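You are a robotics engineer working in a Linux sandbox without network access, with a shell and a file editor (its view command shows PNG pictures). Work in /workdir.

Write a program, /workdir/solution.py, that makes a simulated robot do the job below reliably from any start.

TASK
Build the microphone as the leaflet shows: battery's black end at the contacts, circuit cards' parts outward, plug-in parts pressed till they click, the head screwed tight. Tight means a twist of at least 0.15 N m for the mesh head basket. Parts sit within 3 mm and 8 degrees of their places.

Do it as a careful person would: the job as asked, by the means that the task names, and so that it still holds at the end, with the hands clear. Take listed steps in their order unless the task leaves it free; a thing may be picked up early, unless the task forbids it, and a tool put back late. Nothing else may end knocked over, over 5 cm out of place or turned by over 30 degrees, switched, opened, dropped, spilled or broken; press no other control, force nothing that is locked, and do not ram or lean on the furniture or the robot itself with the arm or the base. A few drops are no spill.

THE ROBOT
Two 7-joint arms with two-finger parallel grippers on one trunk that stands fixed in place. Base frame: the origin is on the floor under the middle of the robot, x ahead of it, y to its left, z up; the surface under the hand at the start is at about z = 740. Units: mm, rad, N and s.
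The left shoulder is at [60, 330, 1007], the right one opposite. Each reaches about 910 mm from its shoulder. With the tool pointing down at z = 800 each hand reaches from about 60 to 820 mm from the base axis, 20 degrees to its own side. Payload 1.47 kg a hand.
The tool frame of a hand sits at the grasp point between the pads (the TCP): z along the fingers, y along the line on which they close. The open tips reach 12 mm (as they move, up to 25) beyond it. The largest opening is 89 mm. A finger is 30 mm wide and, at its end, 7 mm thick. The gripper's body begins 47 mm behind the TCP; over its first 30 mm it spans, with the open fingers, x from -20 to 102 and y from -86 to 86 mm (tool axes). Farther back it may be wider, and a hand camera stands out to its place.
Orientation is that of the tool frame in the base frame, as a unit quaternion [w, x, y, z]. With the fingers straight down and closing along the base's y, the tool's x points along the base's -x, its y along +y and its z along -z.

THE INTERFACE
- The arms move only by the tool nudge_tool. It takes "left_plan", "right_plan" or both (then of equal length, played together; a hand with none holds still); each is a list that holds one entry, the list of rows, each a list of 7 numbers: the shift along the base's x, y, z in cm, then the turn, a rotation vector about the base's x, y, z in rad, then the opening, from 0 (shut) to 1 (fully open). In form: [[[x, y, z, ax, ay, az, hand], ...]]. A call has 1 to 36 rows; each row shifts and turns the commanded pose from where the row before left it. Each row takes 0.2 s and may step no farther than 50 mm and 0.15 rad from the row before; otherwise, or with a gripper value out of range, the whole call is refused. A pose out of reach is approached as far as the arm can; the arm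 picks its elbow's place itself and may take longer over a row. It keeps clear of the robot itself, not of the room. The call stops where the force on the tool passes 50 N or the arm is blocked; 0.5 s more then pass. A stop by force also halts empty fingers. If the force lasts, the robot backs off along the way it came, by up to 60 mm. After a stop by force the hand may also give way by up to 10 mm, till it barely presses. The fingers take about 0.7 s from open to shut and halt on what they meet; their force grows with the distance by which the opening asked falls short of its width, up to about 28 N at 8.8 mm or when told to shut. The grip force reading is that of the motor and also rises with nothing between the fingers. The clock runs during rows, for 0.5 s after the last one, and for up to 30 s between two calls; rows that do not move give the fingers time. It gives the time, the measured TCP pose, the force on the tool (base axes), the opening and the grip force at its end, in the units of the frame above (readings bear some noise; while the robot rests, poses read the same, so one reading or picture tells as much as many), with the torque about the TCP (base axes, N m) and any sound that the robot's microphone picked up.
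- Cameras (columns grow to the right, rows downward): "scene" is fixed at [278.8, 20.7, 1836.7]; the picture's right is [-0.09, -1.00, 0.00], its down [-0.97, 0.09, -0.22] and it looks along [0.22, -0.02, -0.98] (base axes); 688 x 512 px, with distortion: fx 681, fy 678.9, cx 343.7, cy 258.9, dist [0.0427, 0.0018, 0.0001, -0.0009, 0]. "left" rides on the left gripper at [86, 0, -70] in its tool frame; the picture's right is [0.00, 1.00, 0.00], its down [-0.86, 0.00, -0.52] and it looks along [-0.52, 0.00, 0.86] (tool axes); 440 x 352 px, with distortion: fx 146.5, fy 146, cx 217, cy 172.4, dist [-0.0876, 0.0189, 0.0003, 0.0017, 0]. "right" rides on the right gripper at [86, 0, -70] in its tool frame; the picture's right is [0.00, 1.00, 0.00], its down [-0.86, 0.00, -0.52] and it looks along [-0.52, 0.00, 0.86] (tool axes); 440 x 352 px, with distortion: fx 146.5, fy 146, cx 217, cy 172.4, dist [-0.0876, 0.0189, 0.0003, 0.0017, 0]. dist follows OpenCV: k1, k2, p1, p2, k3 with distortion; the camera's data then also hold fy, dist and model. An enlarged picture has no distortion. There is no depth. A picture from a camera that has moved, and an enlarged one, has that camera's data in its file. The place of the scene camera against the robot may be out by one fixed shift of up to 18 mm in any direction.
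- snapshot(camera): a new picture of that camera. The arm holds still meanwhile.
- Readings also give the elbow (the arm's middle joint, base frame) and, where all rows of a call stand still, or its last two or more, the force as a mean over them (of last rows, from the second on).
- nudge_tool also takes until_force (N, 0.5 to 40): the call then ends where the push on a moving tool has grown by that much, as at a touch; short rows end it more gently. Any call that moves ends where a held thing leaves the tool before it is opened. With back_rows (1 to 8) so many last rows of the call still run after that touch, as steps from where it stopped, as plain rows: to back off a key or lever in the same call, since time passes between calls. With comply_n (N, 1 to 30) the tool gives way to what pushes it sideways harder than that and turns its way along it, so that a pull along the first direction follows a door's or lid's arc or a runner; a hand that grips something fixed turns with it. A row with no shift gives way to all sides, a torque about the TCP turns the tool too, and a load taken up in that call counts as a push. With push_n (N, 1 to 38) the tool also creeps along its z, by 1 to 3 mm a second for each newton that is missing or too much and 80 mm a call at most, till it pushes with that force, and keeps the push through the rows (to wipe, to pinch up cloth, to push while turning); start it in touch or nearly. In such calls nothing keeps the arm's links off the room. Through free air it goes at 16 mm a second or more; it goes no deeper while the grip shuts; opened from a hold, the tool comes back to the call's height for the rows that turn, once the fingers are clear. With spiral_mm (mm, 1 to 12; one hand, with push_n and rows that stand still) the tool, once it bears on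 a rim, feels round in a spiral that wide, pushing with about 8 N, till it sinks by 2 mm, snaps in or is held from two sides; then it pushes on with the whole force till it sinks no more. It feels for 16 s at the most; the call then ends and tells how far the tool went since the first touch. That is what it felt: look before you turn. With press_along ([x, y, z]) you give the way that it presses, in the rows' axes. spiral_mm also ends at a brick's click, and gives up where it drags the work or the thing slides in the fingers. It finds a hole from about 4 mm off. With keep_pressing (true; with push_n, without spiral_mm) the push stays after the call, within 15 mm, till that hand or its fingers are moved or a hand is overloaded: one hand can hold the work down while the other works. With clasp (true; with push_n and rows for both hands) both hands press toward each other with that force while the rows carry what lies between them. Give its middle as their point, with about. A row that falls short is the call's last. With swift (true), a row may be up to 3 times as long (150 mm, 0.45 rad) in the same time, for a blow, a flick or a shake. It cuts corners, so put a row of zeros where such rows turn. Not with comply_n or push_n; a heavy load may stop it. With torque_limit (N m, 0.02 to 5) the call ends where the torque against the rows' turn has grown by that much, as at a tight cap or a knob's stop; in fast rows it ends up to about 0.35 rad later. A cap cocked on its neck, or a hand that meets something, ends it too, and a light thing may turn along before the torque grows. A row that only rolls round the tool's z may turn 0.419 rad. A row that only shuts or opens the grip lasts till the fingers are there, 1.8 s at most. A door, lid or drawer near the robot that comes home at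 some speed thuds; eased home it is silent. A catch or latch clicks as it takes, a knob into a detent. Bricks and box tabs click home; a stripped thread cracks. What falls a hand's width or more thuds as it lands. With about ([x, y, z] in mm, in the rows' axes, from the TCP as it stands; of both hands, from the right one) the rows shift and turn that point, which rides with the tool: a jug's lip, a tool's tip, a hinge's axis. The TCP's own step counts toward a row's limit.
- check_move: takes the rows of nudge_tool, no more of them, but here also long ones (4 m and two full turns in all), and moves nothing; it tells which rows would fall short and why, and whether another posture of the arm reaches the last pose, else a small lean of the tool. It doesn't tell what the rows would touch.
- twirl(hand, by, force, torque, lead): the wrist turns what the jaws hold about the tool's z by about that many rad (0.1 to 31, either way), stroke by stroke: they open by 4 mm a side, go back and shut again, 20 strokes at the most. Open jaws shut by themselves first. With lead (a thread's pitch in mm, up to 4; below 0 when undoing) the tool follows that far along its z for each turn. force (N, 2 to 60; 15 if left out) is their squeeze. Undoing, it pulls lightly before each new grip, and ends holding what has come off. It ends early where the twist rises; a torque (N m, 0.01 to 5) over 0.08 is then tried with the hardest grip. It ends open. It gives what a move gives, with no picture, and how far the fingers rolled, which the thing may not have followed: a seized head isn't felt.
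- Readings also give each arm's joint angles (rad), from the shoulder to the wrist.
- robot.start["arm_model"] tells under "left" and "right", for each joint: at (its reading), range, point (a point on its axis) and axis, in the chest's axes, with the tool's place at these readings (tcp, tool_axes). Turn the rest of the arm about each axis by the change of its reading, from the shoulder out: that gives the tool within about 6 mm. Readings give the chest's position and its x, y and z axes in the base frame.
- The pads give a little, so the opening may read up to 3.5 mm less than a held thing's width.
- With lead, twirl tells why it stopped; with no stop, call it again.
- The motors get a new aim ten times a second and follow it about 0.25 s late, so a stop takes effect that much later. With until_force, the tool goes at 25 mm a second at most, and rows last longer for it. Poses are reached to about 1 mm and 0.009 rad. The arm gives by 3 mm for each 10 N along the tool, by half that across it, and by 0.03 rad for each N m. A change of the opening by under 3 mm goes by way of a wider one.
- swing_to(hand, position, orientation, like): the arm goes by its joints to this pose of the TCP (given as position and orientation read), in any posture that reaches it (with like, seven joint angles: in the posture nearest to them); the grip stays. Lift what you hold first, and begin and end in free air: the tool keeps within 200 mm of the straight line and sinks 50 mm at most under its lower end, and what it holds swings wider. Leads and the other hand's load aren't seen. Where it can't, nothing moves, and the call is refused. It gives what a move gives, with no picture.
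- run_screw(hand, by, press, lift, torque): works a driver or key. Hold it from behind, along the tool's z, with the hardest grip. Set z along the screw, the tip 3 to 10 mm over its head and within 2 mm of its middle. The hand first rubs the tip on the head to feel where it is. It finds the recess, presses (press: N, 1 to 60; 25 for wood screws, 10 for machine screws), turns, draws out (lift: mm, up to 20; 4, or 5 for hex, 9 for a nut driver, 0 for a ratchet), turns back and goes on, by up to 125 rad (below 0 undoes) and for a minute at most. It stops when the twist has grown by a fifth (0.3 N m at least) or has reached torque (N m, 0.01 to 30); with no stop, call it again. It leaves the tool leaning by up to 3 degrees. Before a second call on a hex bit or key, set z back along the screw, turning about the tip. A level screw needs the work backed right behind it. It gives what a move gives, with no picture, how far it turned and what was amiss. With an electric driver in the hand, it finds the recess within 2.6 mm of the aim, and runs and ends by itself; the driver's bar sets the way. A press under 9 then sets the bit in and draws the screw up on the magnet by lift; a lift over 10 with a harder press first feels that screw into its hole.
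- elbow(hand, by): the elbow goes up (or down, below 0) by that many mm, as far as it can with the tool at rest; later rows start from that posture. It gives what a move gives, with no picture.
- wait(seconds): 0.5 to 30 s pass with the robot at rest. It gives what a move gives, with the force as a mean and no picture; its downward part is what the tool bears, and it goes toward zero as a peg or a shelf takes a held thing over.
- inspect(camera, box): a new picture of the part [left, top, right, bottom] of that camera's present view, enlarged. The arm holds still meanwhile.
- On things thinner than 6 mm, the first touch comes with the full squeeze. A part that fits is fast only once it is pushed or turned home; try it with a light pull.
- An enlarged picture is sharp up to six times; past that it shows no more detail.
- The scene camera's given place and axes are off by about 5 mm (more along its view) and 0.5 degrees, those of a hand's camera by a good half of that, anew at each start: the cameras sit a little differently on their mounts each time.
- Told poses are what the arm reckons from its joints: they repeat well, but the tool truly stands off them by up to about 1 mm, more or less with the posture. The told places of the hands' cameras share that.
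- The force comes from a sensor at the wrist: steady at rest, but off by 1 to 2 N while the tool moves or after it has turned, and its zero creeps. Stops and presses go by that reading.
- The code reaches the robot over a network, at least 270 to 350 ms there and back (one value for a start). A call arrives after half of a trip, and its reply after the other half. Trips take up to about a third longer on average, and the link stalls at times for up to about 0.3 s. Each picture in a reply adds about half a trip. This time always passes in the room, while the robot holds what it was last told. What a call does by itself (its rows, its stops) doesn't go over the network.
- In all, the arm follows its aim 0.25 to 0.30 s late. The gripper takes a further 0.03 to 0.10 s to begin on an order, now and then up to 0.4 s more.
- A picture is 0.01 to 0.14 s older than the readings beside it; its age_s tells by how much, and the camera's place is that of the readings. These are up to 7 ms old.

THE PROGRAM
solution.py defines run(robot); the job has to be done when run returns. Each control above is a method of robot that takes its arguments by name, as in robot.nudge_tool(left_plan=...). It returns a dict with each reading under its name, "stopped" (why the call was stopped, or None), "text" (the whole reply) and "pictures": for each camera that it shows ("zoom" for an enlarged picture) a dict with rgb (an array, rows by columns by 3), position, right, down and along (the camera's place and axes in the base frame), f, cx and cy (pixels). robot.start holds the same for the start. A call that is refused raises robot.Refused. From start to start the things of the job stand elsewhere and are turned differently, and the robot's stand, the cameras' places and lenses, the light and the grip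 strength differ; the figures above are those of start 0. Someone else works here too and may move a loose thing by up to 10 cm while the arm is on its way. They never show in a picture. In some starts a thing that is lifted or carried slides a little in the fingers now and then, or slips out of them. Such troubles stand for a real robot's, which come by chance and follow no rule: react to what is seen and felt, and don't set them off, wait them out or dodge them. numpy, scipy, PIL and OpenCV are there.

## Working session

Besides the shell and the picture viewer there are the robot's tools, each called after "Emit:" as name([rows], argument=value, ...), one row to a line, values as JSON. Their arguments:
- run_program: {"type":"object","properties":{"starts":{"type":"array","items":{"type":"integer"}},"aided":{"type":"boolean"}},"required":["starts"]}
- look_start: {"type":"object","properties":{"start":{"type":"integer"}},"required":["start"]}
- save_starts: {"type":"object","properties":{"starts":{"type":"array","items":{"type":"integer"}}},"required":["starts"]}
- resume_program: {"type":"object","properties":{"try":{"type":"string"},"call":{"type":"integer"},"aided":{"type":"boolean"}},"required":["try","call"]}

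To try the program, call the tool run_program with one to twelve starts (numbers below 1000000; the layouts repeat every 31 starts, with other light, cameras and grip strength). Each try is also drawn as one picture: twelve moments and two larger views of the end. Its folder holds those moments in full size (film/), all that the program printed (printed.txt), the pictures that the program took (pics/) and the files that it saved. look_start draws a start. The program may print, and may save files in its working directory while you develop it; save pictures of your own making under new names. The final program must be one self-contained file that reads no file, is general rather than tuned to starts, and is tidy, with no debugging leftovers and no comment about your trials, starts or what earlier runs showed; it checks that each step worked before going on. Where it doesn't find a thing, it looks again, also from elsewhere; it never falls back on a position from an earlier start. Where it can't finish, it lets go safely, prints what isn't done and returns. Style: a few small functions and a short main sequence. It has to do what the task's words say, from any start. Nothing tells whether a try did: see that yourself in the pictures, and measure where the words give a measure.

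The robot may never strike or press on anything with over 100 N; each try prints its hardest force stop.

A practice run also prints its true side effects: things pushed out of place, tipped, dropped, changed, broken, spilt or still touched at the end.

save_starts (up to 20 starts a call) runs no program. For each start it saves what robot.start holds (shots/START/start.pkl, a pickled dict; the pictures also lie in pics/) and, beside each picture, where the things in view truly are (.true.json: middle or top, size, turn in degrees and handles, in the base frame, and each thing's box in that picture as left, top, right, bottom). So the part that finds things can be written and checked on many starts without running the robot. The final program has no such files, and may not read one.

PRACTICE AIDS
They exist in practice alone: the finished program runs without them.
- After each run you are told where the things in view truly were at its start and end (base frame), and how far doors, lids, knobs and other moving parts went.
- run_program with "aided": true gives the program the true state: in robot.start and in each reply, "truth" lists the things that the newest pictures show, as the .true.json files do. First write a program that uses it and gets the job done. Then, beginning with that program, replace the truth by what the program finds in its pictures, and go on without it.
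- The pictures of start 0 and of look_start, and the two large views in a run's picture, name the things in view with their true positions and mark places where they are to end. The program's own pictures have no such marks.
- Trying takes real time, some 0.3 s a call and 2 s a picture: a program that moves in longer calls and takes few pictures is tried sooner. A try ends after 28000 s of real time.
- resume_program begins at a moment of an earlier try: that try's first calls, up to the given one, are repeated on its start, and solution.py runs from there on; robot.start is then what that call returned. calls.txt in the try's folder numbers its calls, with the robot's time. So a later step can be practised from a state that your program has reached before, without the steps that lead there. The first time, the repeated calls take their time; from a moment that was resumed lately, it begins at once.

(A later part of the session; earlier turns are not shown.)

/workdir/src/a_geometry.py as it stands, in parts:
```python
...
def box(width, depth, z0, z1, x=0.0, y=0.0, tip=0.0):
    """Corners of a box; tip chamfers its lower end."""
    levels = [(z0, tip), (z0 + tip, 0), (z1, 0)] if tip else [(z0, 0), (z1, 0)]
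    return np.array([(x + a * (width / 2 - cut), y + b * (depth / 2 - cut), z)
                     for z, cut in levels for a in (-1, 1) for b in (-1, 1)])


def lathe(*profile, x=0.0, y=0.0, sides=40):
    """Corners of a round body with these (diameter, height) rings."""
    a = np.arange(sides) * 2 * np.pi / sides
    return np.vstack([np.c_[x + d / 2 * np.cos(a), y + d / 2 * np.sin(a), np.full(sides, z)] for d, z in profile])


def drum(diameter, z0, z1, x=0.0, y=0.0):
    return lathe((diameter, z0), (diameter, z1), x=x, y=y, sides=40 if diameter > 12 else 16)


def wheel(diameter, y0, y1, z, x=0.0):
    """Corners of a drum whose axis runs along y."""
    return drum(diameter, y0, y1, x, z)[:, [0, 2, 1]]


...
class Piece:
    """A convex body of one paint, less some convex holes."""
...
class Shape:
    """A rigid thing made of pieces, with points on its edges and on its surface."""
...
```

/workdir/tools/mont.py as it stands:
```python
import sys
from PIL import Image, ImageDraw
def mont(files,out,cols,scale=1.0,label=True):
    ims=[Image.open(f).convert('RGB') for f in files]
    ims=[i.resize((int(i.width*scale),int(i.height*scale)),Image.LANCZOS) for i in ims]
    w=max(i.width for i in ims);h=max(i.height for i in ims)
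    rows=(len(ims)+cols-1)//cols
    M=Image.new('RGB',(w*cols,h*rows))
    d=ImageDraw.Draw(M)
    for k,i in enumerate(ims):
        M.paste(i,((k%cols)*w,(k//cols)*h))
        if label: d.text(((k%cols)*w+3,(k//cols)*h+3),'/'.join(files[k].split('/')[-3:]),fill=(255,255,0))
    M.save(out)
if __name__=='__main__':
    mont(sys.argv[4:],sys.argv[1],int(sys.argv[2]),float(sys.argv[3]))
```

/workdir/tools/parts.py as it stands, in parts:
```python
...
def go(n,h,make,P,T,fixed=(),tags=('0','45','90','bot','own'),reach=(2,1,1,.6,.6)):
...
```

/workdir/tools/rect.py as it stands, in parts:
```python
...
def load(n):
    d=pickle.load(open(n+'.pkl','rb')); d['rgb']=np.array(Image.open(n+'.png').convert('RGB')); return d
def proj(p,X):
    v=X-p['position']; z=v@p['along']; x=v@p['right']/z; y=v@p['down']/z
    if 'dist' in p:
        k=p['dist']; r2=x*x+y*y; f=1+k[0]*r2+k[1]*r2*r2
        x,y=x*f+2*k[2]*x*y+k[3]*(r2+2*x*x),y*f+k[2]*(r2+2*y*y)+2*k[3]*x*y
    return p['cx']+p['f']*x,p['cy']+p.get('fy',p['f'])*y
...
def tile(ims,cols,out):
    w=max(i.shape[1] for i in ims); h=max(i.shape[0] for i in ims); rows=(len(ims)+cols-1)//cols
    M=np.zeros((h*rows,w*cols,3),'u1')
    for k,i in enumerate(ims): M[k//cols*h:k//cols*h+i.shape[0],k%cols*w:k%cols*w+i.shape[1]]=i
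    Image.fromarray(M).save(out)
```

View /workdir/view/a.png

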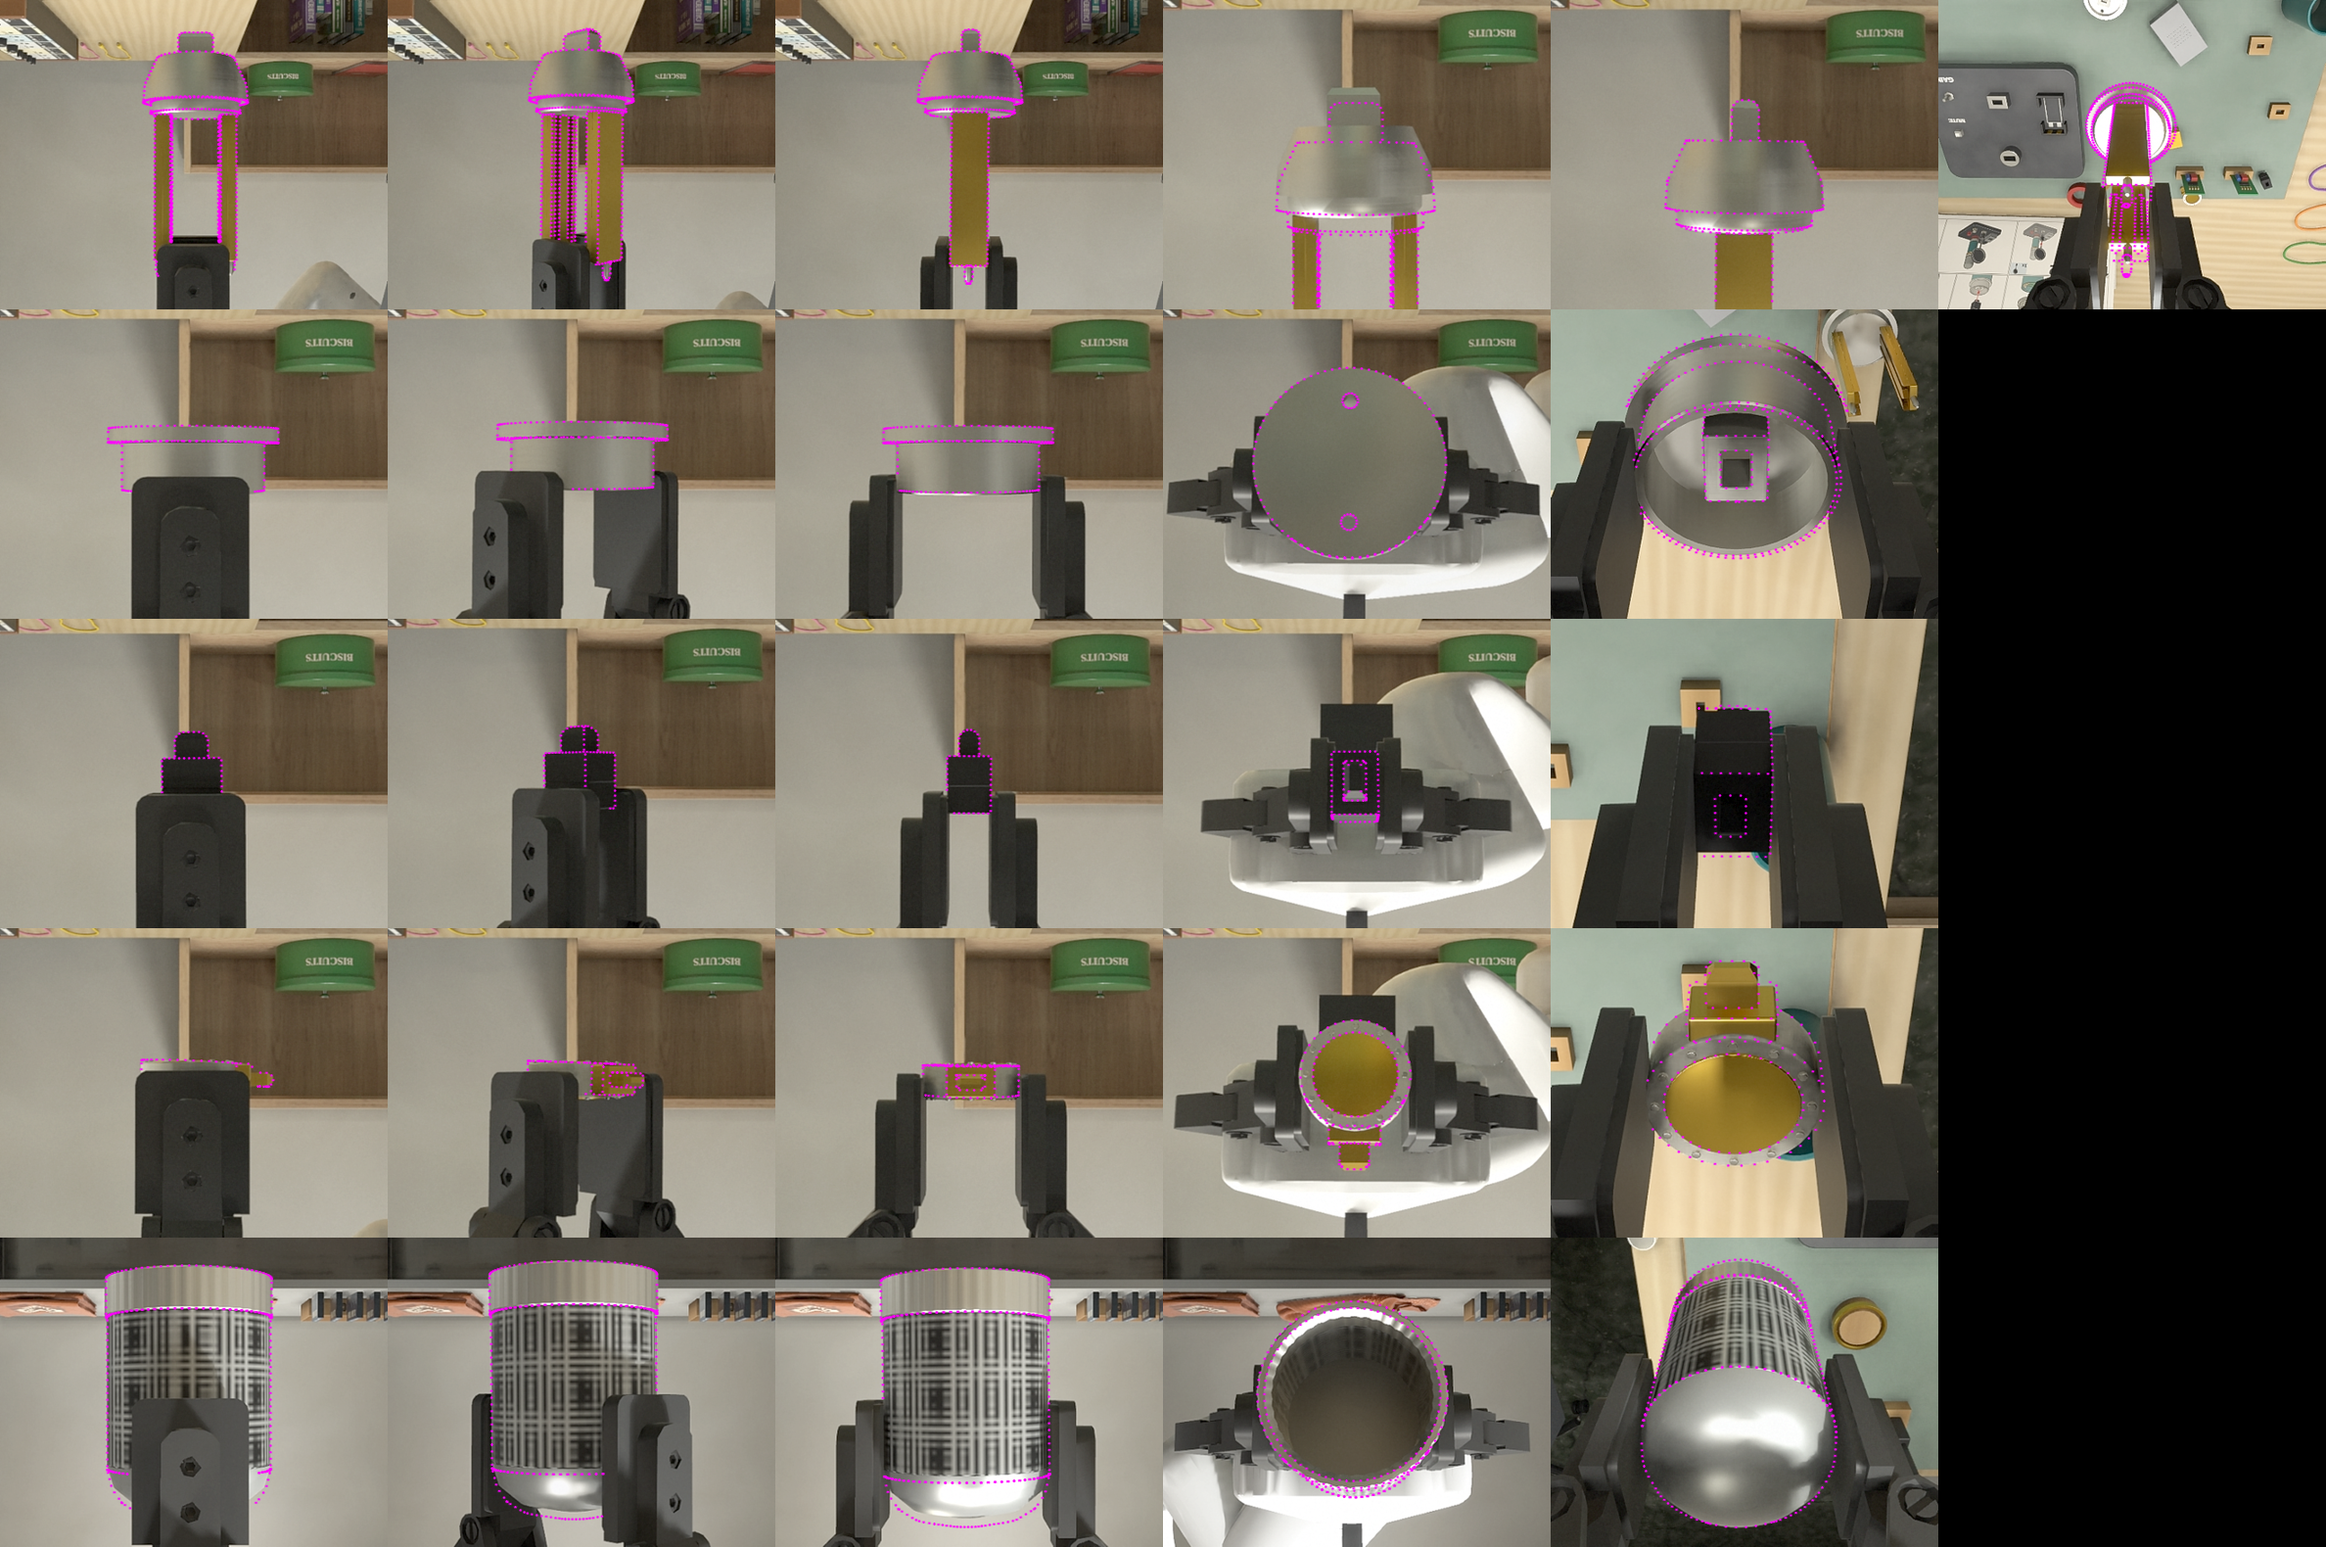

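```bash
cd /workdir && cat > /tmp/a.py <<'EOF'
exec(open('/workdir/tools/parts.py').read())
ims=[]
ims+=go('batterycover','left',lambda p:Shape(Piece('grey',box(p.w,p.d,0,p.H),box(p.iw,p.id,0,19))),dict(w=40.5,d=63.5,H=21.5,iw=35.5,id=58.5),(7,90))
def bat(p): return Shape(Piece('yellow',box(p.w,p.a+24.5,0,p.H,y=(p.a-24.5)/2)),Piece('black',box(p.w,p.b-p.a,0,p.H,y=(p.a+p.b)/2)),Piece('steel',wheel(p.t1,p.b,p.e,8.5,p.tx)),Piece('steel',wheel(p.t2,p.b,p.e,8.5,-p.tx)))
for yw in(90,-90): a=go('ninevolt','left',bat,dict(w=26,a=10,b=20.5,H=16.6,t1=8,t2=6,e=24.5,tx=6.5),(7,yw)); ims+=a if yw==BY else []
def card(p): return Shape(Piece('green',box(p.w,p.t,0,p.H)),Piece('blue',drum(p.cd,p.c0,p.c1,p.cx,p.cy)),Piece('red',box(p.rw,p.rd,p.r0,p.r1,p.rx,-1-p.rd/2)),Piece('black',box(p.kw,p.kd,p.k0,p.k1,y=-1-p.kd/2)))
for yw in(0,180): a=go('card','left',card,dict(w=28,t=2,H=62,cd=5.5,c0=20,c1=32,cx=6,cy=-3.8,rw=9,rd=4.5,r0=20,r1=31,rx=-3,kw=14,kd=2,k0=37,k1=43),(9,yw)); ims+=a if yw==CY else []
ims+=go('knob','right',lambda p:Shape(Piece('steel',drum(p.d,0,p.h),drum(p.i,0,12)),Piece('steel',lathe((p.e,p.h),(p.t,p.H)))),dict(d=25.6,h=12,i=7,e=25,t=24,H=17.6),(7,0))
ims+=go('mute','right',lambda p:Shape(Piece('red',box(p.w,p.w,0,p.H),box(p.i,p.i,0,9))),dict(w=17.7,H=14.8,i=8.5),(6,0))
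ring=lambda p:Shape(Piece('red',drum(p.d,0,p.H),drum(p.i,0,p.H)))
tile(ims,5,'view/a.png'); ims=[]
ims+=go('tube','left',ring,dict(d=48,H=72,i=42),(10,0))
ims+=go('rubber','left',ring,dict(d=44,H=13,i=27),(6,0))
ims+=go('brass','right',ring,dict(d=52,H=8,i=44.5),(6,0))
tile(ims,5,'view/b.png')
EOF
sed -i '1a BY=90;CY=0' /tmp/a.py; python3 /tmp/a.py
```

```text
batterycover: w=40.40 d=63.40 H=21.23 iw=34.90 id=58.06
     (-1.44,-0.92,37.72) yaw -90.10 z(-0.005,0.002,-1.00) op 40.5 [0.92 0.85 0.9  0.89 0.51]
ninevolt: w=26.33 a=9.39 b=19.53 H=16.08 t1=7.80 t2=6.04 e=24.28 tx=6.07
     (-5.00,-1.04,35.02) yaw -90.83 z(-0.011,-0.003,-1.00) op 26.5 [0.62 0.6  0.9  0.54 0.3 ]
ninevolt: w=25.88 a=9.13 b=19.24 H=16.19 t1=6.55 t2=7.49 e=23.98 tx=6.37
     (-0.63,-1.25,34.76) yaw 89.57 z(-0.007,-0.005,-1.00) op 26.5 [0.7  0.64 0.86 0.77 0.56]
card: w=27.57 t=1.82 H=62.02 cd=5.76 c0=20.06 c1=31.97 cx=6.06 cy=-3.95 rw=9.01 rd=4.01 r0=19.98 r1=31.00 rx=-3.08 kw=13.97 kd=2.01 k0=37.08 k1=42.17
     (-0.95,-1.14,77.73) yaw -179.34 z(0.002,-0.002,-1.00) op 2.1 [0.46 0.57 0.71 0.59 0.66]
card: w=27.55 t=1.83 H=62.01 cd=5.22 c0=19.85 c1=31.80 cx=5.62 cy=-3.89 rw=8.88 rd=4.89 r0=20.05 r1=30.94 rx=-3.10 kw=14.11 kd=2.01 k0=36.93 k1=42.79
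     (-0.97,-1.16,77.91) yaw 0.72 z(0.002,-0.002,-1.00) op 2.1 [0.97 0.91 0.86 0.73 0.75]
knob: d=25.11 h=11.78 i=6.37 e=25.05 t=22.97 H=17.57
     (0.74,-2.01,35.71) yaw 179.96 z(-0.020,-0.011,-1.00) op 25.3 [0.62 0.71 0.83 0.78 0.82]
mute: w=17.31 H=14.51 i=8.27
     (0.56,-1.94,30.90) yaw -179.91 z(-0.015,0.012,-1.00) op 17.9 [0.57 0.82 0.93 0.89 0.84]
tube: d=47.57 H=71.32 i=41.62
     (-0.70,-0.94,84.69) yaw -177.36 z(-0.002,-0.006,-1.00) op 48.1 [0.78 0.89 0.9  0.85 0.41]
rubber: d=43.13 H=13.00 i=26.83
     (-0.12,-1.06,30.57) yaw 177.56 z(-0.018,0.002,-1.00) op 43.7 [0.77 0.81 0.86 0.76 0.43]
brass: d=50.99 H=7.78 i=46.20
     (0.87,-2.05,24.00) yaw 179.57 z(-0.005,-0.005,-1.00) op 51.3 [0.76 0.92 0.93 0.86 0.85]
```

View /workdir/view/a.png

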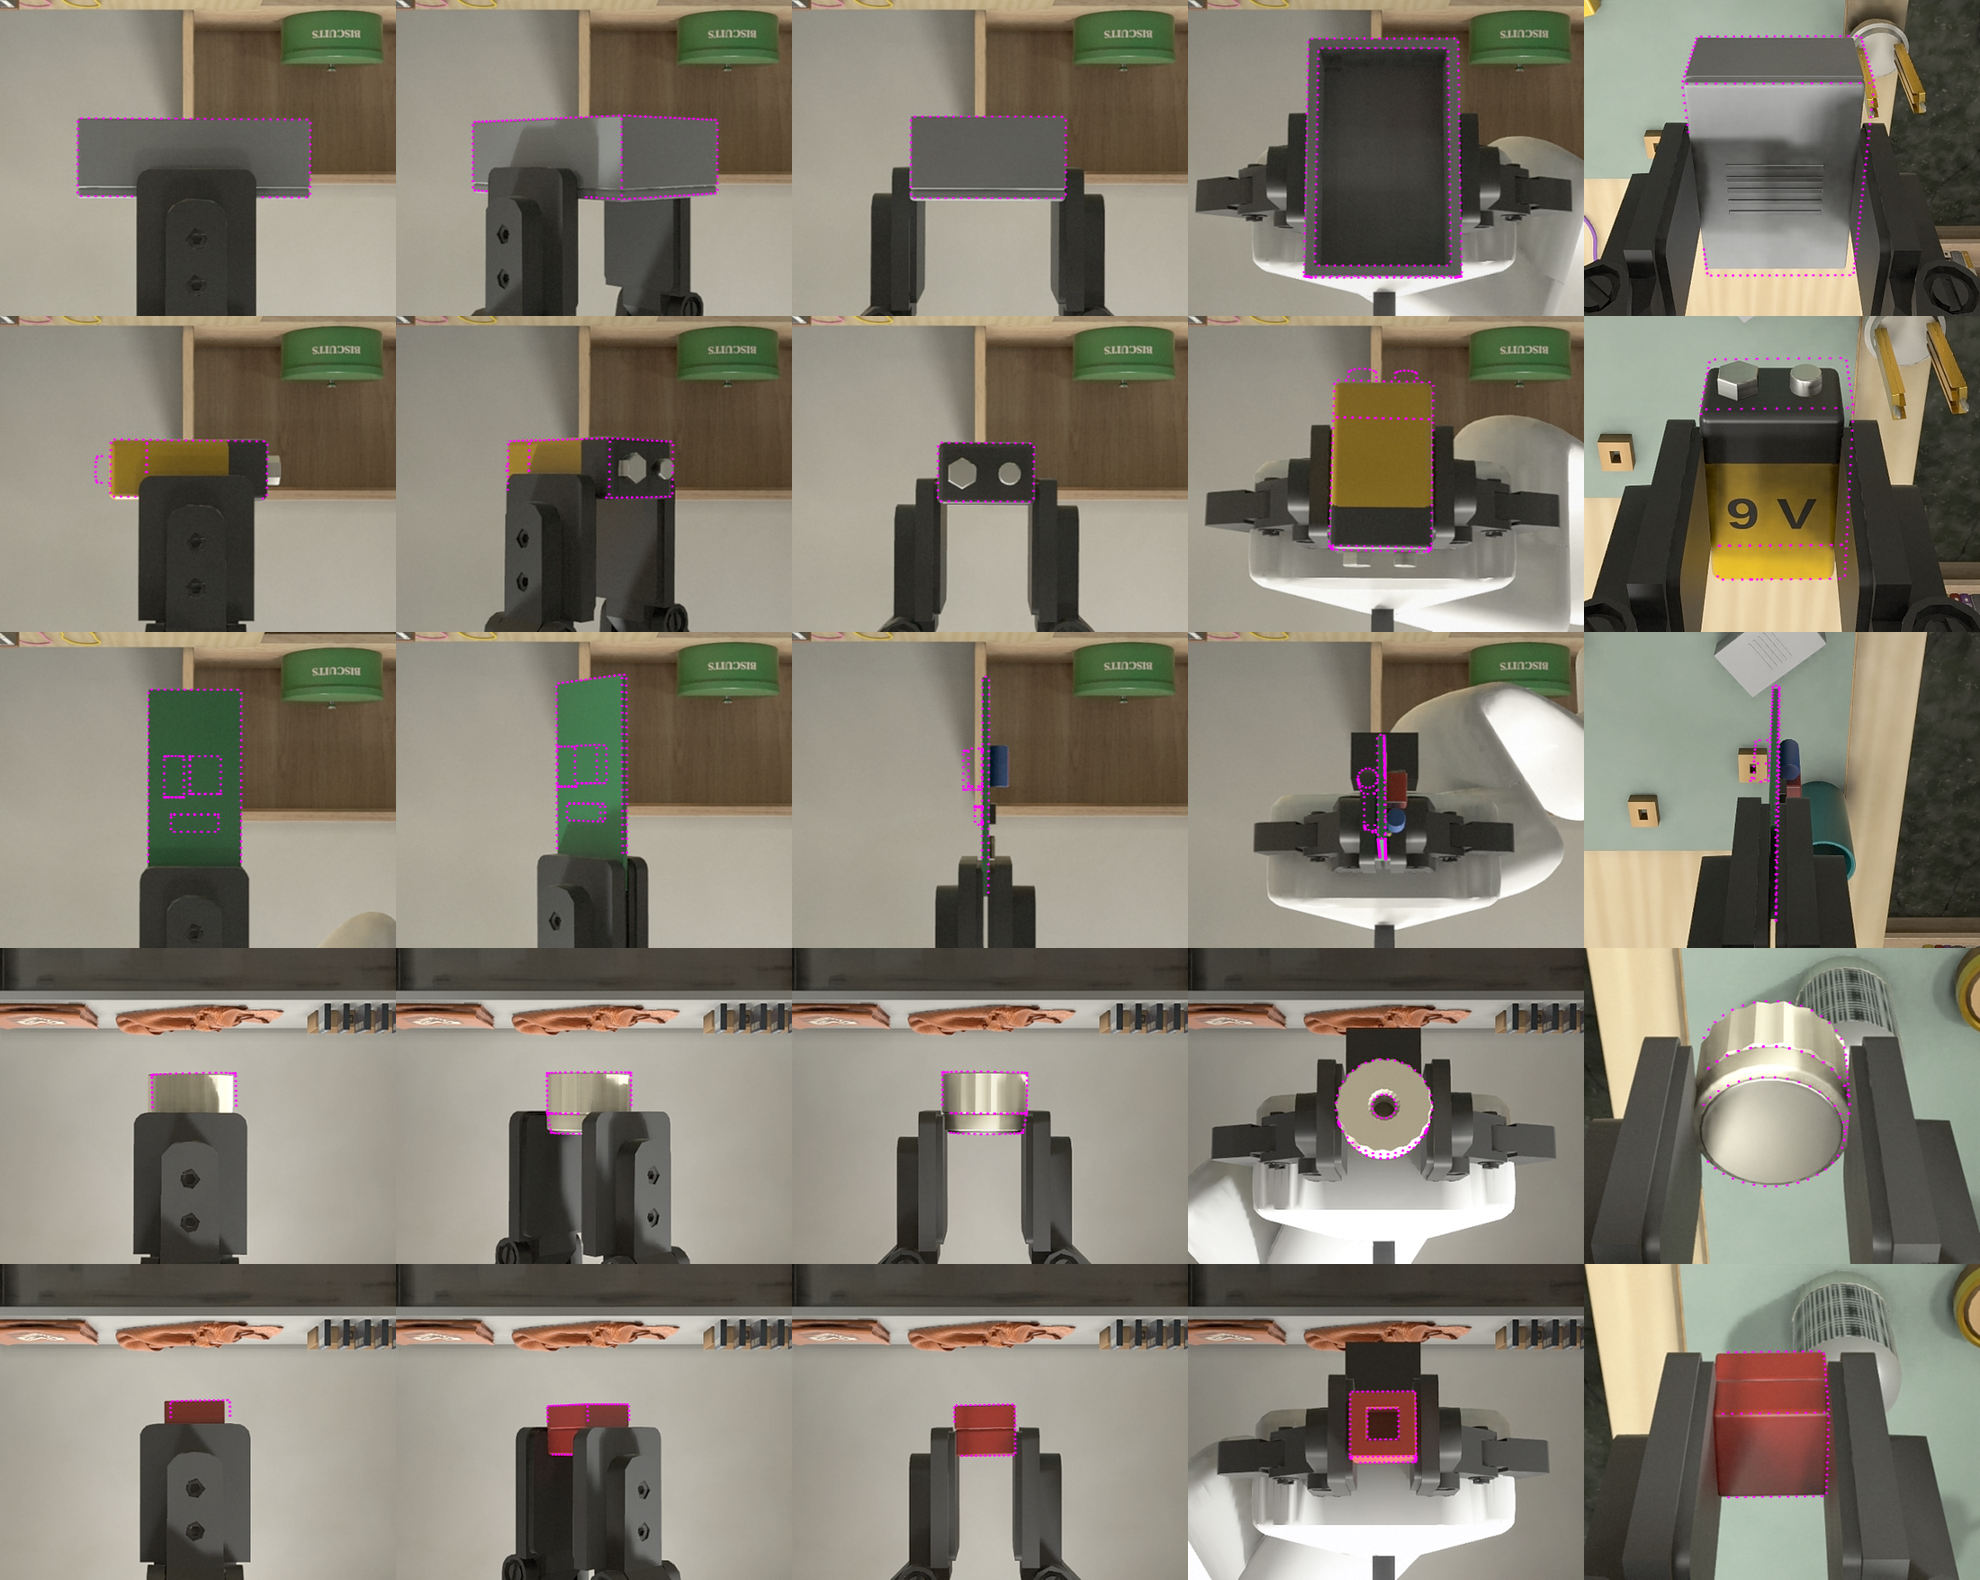

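View /workdir/view/b.png

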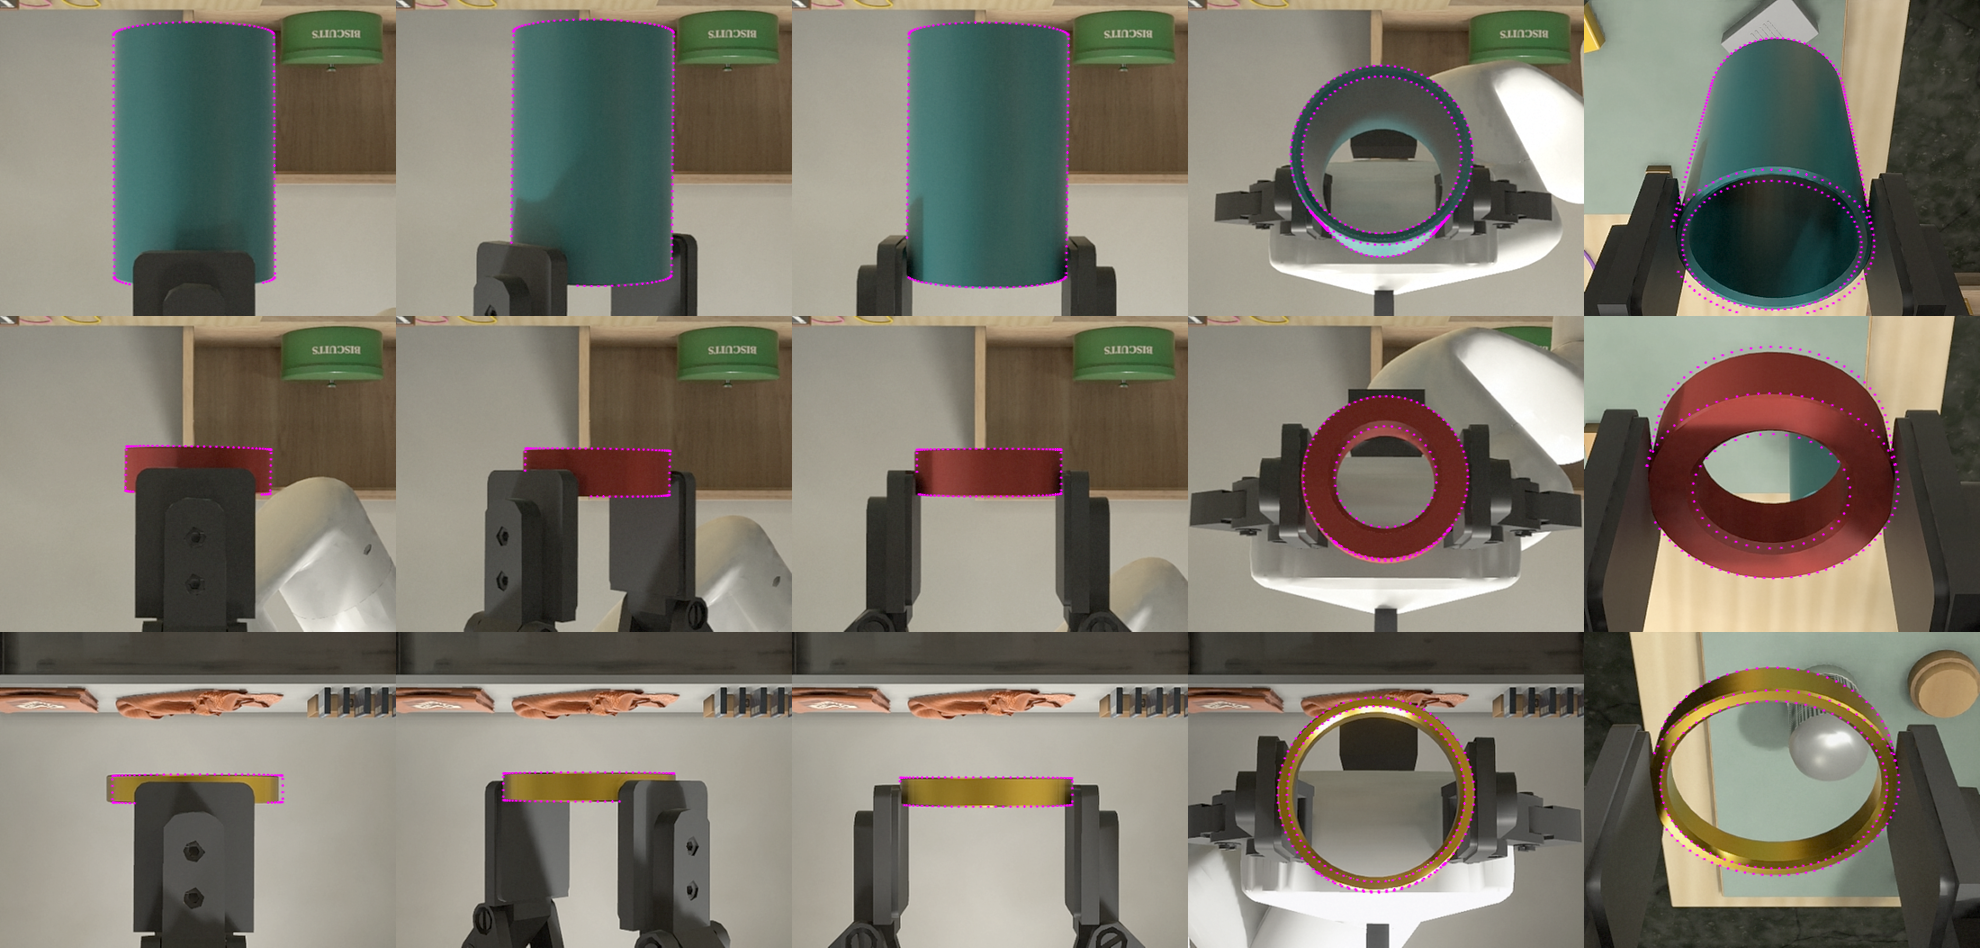

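```bash
cd /workdir && cat > /tmp/a.py <<'EOF'
import json,numpy as np
for s in range(20):
    th={}
    for c in ['scene','left','right']:
        for t in json.load(open(f'shots/{s}/pics/000_{c}.true.json'))['things']: th[(t['name'],tuple(t['centre']))]=t
    th=list(th.values()); b=[t for t in th if 'desk base' in t['name']][0]; a=np.radians(b['yaw'])
    post=np.array(b['centre'][:2])+40*np.array([-np.sin(a),np.cos(a)]); sock=np.array(b['centre'][:2])-45*np.array([-np.sin(a),np.cos(a)])
    d=lambda p:(int(np.hypot(p[0]-60,p[1]-330)),int(np.hypot(p[0]-60,p[1]+330)))
    far=[(t['name'].split()[-1],d(t['centre'])) for t in th if min(d(t['centre']))>680 and t is not b]
    ly=[(t['name'].split()[-1],t['tilt']) for t in th if t['tilt']>2]
    print(s,b['centre'],b['yaw'],'post',d(post),'sock',d(sock),'far',far,'tilt',ly)
EOF
python3 /tmp/a.py
```

```text
0 [500.0, -10.0, 768.0] -90.0 post (588, 576) sock (521, 508) far [] tilt [('ring', 20), ('frame', 93), ('capsule', 90), ('cover', 12)]
1 [550.0, -110.0, 768.0] -90.0 post (688, 573) sock (625, 496) far [('cover', (730, 691))] tilt [('deck', 17), ('basket', 12)]
2 [626.0, -28.0, 768.0] 73.0 post (631, 613) sock (713, 674) far [('frame', (791, 954)), ('basket', (897, 735)), ('knob', (837, 746))] tilt [('frame', 93), ('capsule', 90), ('basket', 91)]
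3 [664.0, -19.0, 768.0] -70.0 post (723, 719) sock (669, 634) far [('saddle', (734, 845)), ('capsule', (706, 882))] tilt [('ring', 19), ('capsule', 90)]
4 [550.0, -60.0, 768.0] -90.0 post (658, 594) sock (591, 520) far [('ring', (690, 717))] tilt [('capsule', 90)]
5 [728.0, -162.0, 768.0] 176.0 post (851, 677) sock (806, 704) far [('card', (694, 825)), ('frame', (878, 851)), ('deck', (818, 965)), ('capsule', (734, 715))] tilt [('ring', 17), ('frame', 75), ('capsule', 90)]
6 [457.0, -74.0, 768.0] 25.0 post (528, 479) sock (609, 468) far [] tilt [('frame', 100), ('capsule', 90), ('cover', 15)]
7 [704.0, -134.0, 768.0] 115.0 post (775, 633) sock (816, 717) far [('card', (710, 794)), ('card', (689, 837)), ('capsule', (760, 884)), ('basket', (969, 719))] tilt [('tube', 12), ('capsule', 108), ('cover', 10)]
8 [590.0, -9.0, 768.0] -89.0 post (662, 654) sock (592, 581) far [('tube', (770, 726)), ('deck', (683, 893))] tilt [('deck', 17), ('capsule', 90)]
9 [708.0, -55.0, 768.0] -179.0 post (775, 689) sock (731, 721) far [('card', (700, 839)), ('card', (688, 887)), ('tube', (783, 926)), ('capsule', (705, 951)), ('basket', (1063, 728))] tilt [('saddle', 90), ('capsule', 90)]
10 [593.0, 1.0, 768.0] -88.0 post (660, 662) sock (589, 588) far [('tube', (696, 959)), ('cap', (916, 712))] tilt [('capsule', 92), ('cap', 90)]
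11 [644.0, -162.0, 768.0] -90.0 post (794, 646) sock (729, 564) far [('card', (706, 792)), ('card', (686, 836)), ('tube', (940, 779)), ('capsule', (769, 830))] tilt [('ring', 16), ('tube', 90), ('frame', 92), ('capsule', 90)]
12 [600.0, -10.0, 768.0] -90.0 post (672, 662) sock (600, 589) far [('ring', (702, 893)), ('tube', (777, 843))] tilt [('ring', 18), ('tube', 90), ('capsule', 90)]
13 [732.0, -149.0, 767.0] -178.0 post (850, 688) sock (798, 707) far [('card', (709, 796)), ('card', (688, 839)), ('tube', (781, 978))] tilt [('tube', 90), ('capsule', 88)]
14 [593.0, 80.0, 768.0] -94.0 post (626, 702) sock (546, 639) far [('basket', (861, 692))] tilt [('tube', 12), ('capsule', 90), ('basket', 91), ('cover', 12)]
15 [634.0, -18.0, 768.0] 92.0 post (638, 617) sock (709, 693) far [] tilt [('saddle', 90), ('capsule', 90)]
16 [600.0, -160.0, 768.0] -90.0 post (759, 604) sock (696, 523) far [('frame', (699, 796)), ('knob', (947, 707))] tilt [('battery', 24), ('capsule', 90)]
17 [487.0, -130.0, 768.0] -5.0 post (601, 492) sock (658, 450) far [('frame', (705, 775)), ('cap', (1014, 712))] tilt [('capsule', 90), ('cap', 90)]
18 [550.0, -60.0, 768.0] -90.0 post (658, 594) sock (591, 520) far [('ring', (741, 710)), ('frame', (696, 853))] tilt [('ring', 17), ('frame', 93), ('deck', 14), ('capsule', 90), ('cover', 12)]
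19 [696.0, 10.0, 768.0] -163.0 post (740, 714) sock (681, 731) far [('card', (681, 983)), ('cap', (957, 725))] tilt [('deck', 12), ('capsule', 90)]
```

```bash
cd /workdir && grep -i pop runs/006_start4/log.txt; python3 - <<'EOF'
import sys; sys.path.insert(0,'tools')
from rect import *
import glob
out=[]
for f in sorted(glob.glob('runs/004_start4/*.pkl')+glob.glob('runs/004_start0/*.pkl')):
    p=load(f[:-4])
    if 'dist' in p: continue
    c=np.array([595,-380,850.]) if 'start4' in f else None
    if c is None:
        t=[t for t in (p.get('truth') or []) if t['name']=='pop filter']
        if not t: continue
        c=np.array(t[0]['centre'],float)
    u,v=proj(p,c)
    if (c-p['position'])@p['along']>0 and 100<u<p['rgb'].shape[1]-100 and 50<v<p['rgb'].shape[0]-50: out.append(f[:-4]+'.png')
print(out)
from mont import mont
mont(['runs/006_start4/pop_ownfull.png','runs/006_start4/pop_0.png']+out[:6],'view/a.png',4,.8)
EOF
```

```text
pop grip 0.0 18.1 [0.0, -0.2, 0.0] [595.0, -380.3, 973.5] [ 595.   -380.    961.98]
pop load [0.3, -0.1, 0.2] [-0.1, 0.1, -0.1]
['runs/004_start0/h15_0.png', 'runs/004_start0/h15_1.png', 'runs/004_start0/s15.png', 'runs/004_start4/h15_0.png', 'runs/004_start4/h15_1.png', 'runs/004_start4/s15.png']
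```

View /workdir/view/a.png

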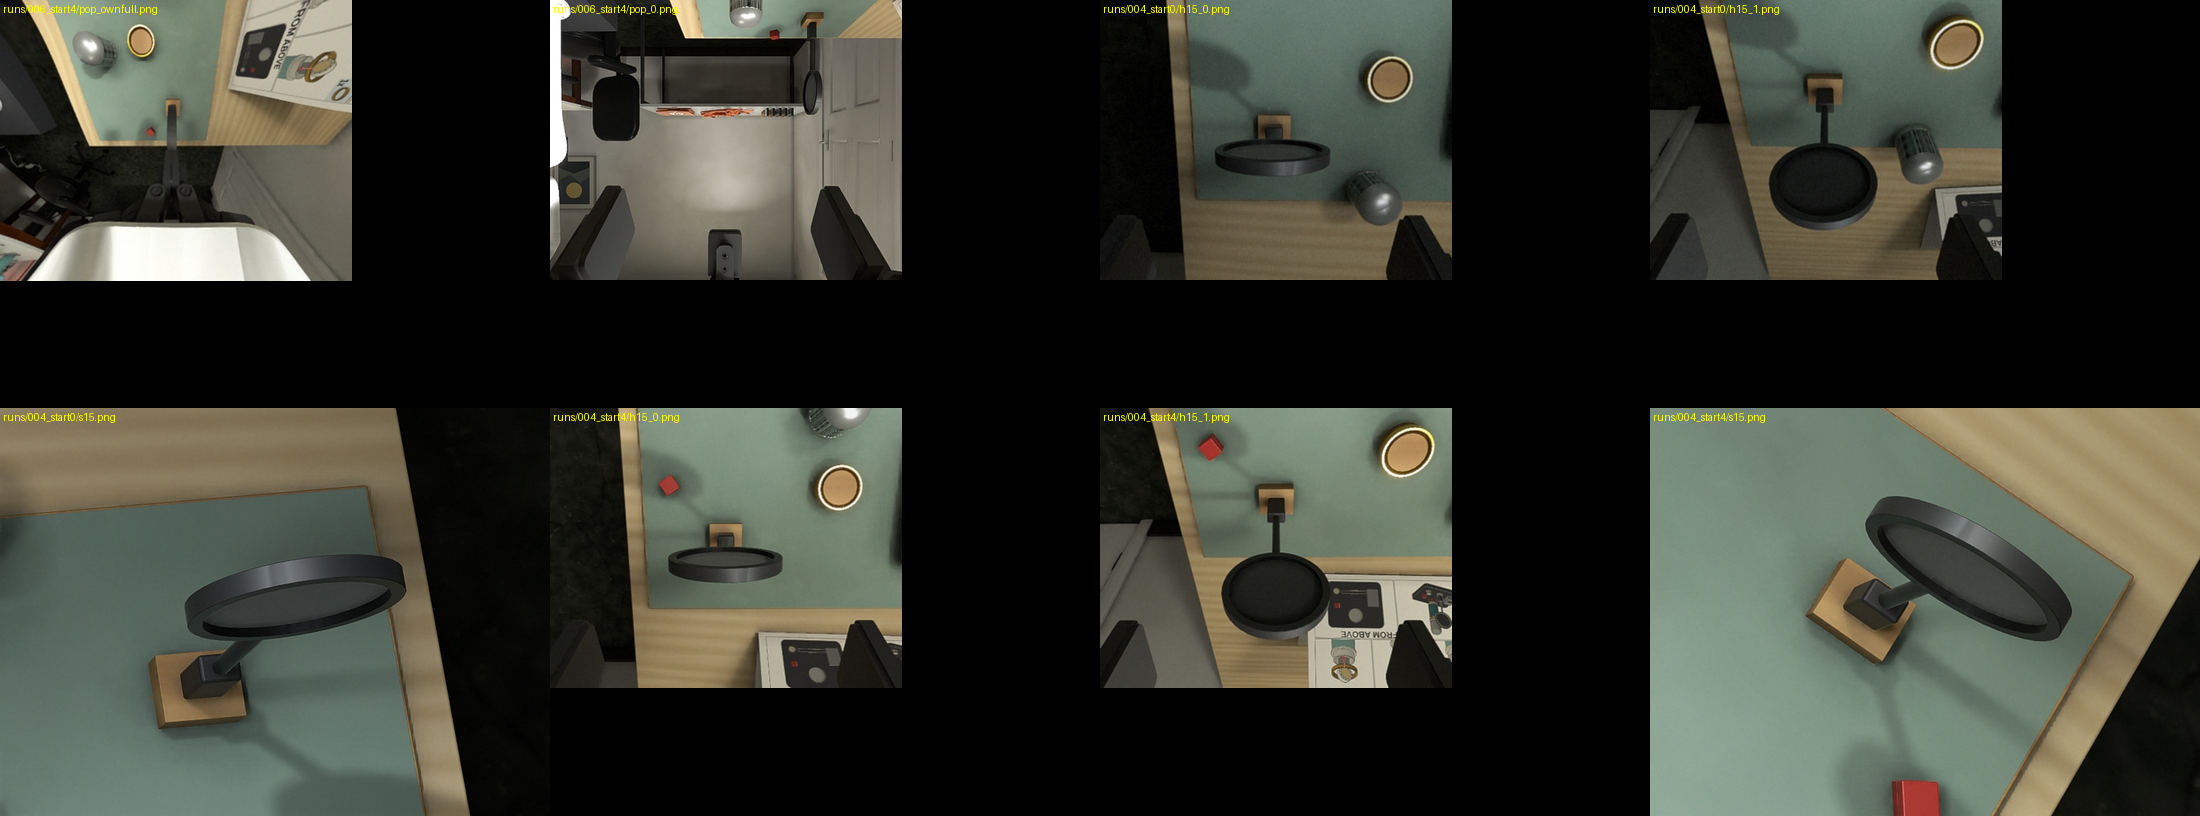

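```bash
cd /workdir && tail -42 runs/006_start4/calls.txt | cut -c1-260 | head -20; sed -n 23,46p dev/lib0.py; tail -8 runs/006_start4/log.txt | cut -c1-300
```

```text
334 604.8 s inspect
335 607.3 s nudge_tool
336 607.7 s inspect
337 608.3 s inspect
338 609.8 s nudge_tool
339 612.9 s nudge_tool
340 613.3 s inspect
341 616.7 s nudge_tool
342 619.2 s nudge_tool
343 621.1 s nudge_tool
344 623.0 s nudge_tool
345 624.3 s nudge_tool
346 625.6 s wait
347 627.7 s nudge_tool
348 630.0 s nudge_tool
349 631.3 s nudge_tool
350 633.2 s nudge_tool
351 634.5 s nudge_tool
352 634.9 s snapshot
353 636.4 s nudge_tool
    def rows(s,h,p,R,step=40,astep=.13,g=None):
        p0,R0=s.pose(h); d=np.array(p)-p0; w=Rot.from_matrix(R@R0.T).as_rotvec()
        n=int(max(1,np.ceil(np.linalg.norm(d)/step),np.ceil(np.linalg.norm(w)/astep)))
        g=s.grip[h] if g is None else g
        return [[*map(float,d/n/10),*map(float,w/n),float(g)]]*n
    def move(s,h,p,R=None,step=40,g=None,**kw):
        if R is None: R=s.pose(h)[1]
        rows=s.rows(h,p,R,step,g=g)
        if g is not None: s.grip[h]=g
        for i in range(0,len(rows),36):
            r=s.upd(s.r.nudge_tool(**{h+'_plan':[rows[i:i+36]]},**kw))
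            if r['stopped']: print('stopped',h,r['stopped']); break
        q,Q=s.pose(h); e=np.linalg.norm(q-p); a=np.degrees(Rot.from_matrix(Q@R.T).magnitude())
        if e>2 or a>1: print('  short',h,np.array(p),q,round(a,1))
        return r
    def swing(s,h,p,R,like=None):
        kw={} if like is None else {'like':[float(x) for x in like]}
        return s.upd(s.r.swing_to(hand=h,position=[float(x) for x in p],orientation=R2quat(R),**kw))
    def setgrip(s,h,g,n=1):
        s.grip[h]=g
        return s.upd(s.r.nudge_tool(**{h+'_plan':[[[0,0,0,0,0,0,float(g)]]*n]}))
    def park(s,hands=('left','right')):
        pl={}
        for h in hands: pl[h]=s.rows(h,[250,480 if h=='left' else -480,1130],DOWN)
basket grip 51.3 21.8 [-0.4, 0.1, 0.2] [452.0, -257.8, 809.0] [ 452.   -258.    809.47]
basket load [-0.2, 0.4, -0.6] [0.2, 0.2, 0.1]
mute grip 17.9 21.8 [0.3, -0.1, -0.1] [531.4, -446.3, 781.9] [ 532. -448.  783.]
mute load [-0.2, 0.1, 0.0] [0.3, 0.1, -0.1]
brass grip 52.0 21.6 [-0.6, -0.1, 2.4] [534.9, -245.2, 785.5] [ 535.   -245.    785.14]
brass load [-0.1, 0.0, -0.6] [0.3, 0.1, 0.4]
pop grip 0.0 18.1 [0.0, -0.2, 0.0] [595.0, -380.3, 973.5] [ 595.   -380.    961.98]
pop load [0.3, -0.1, 0.2] [-0.1, 0.1, -0.1]
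```

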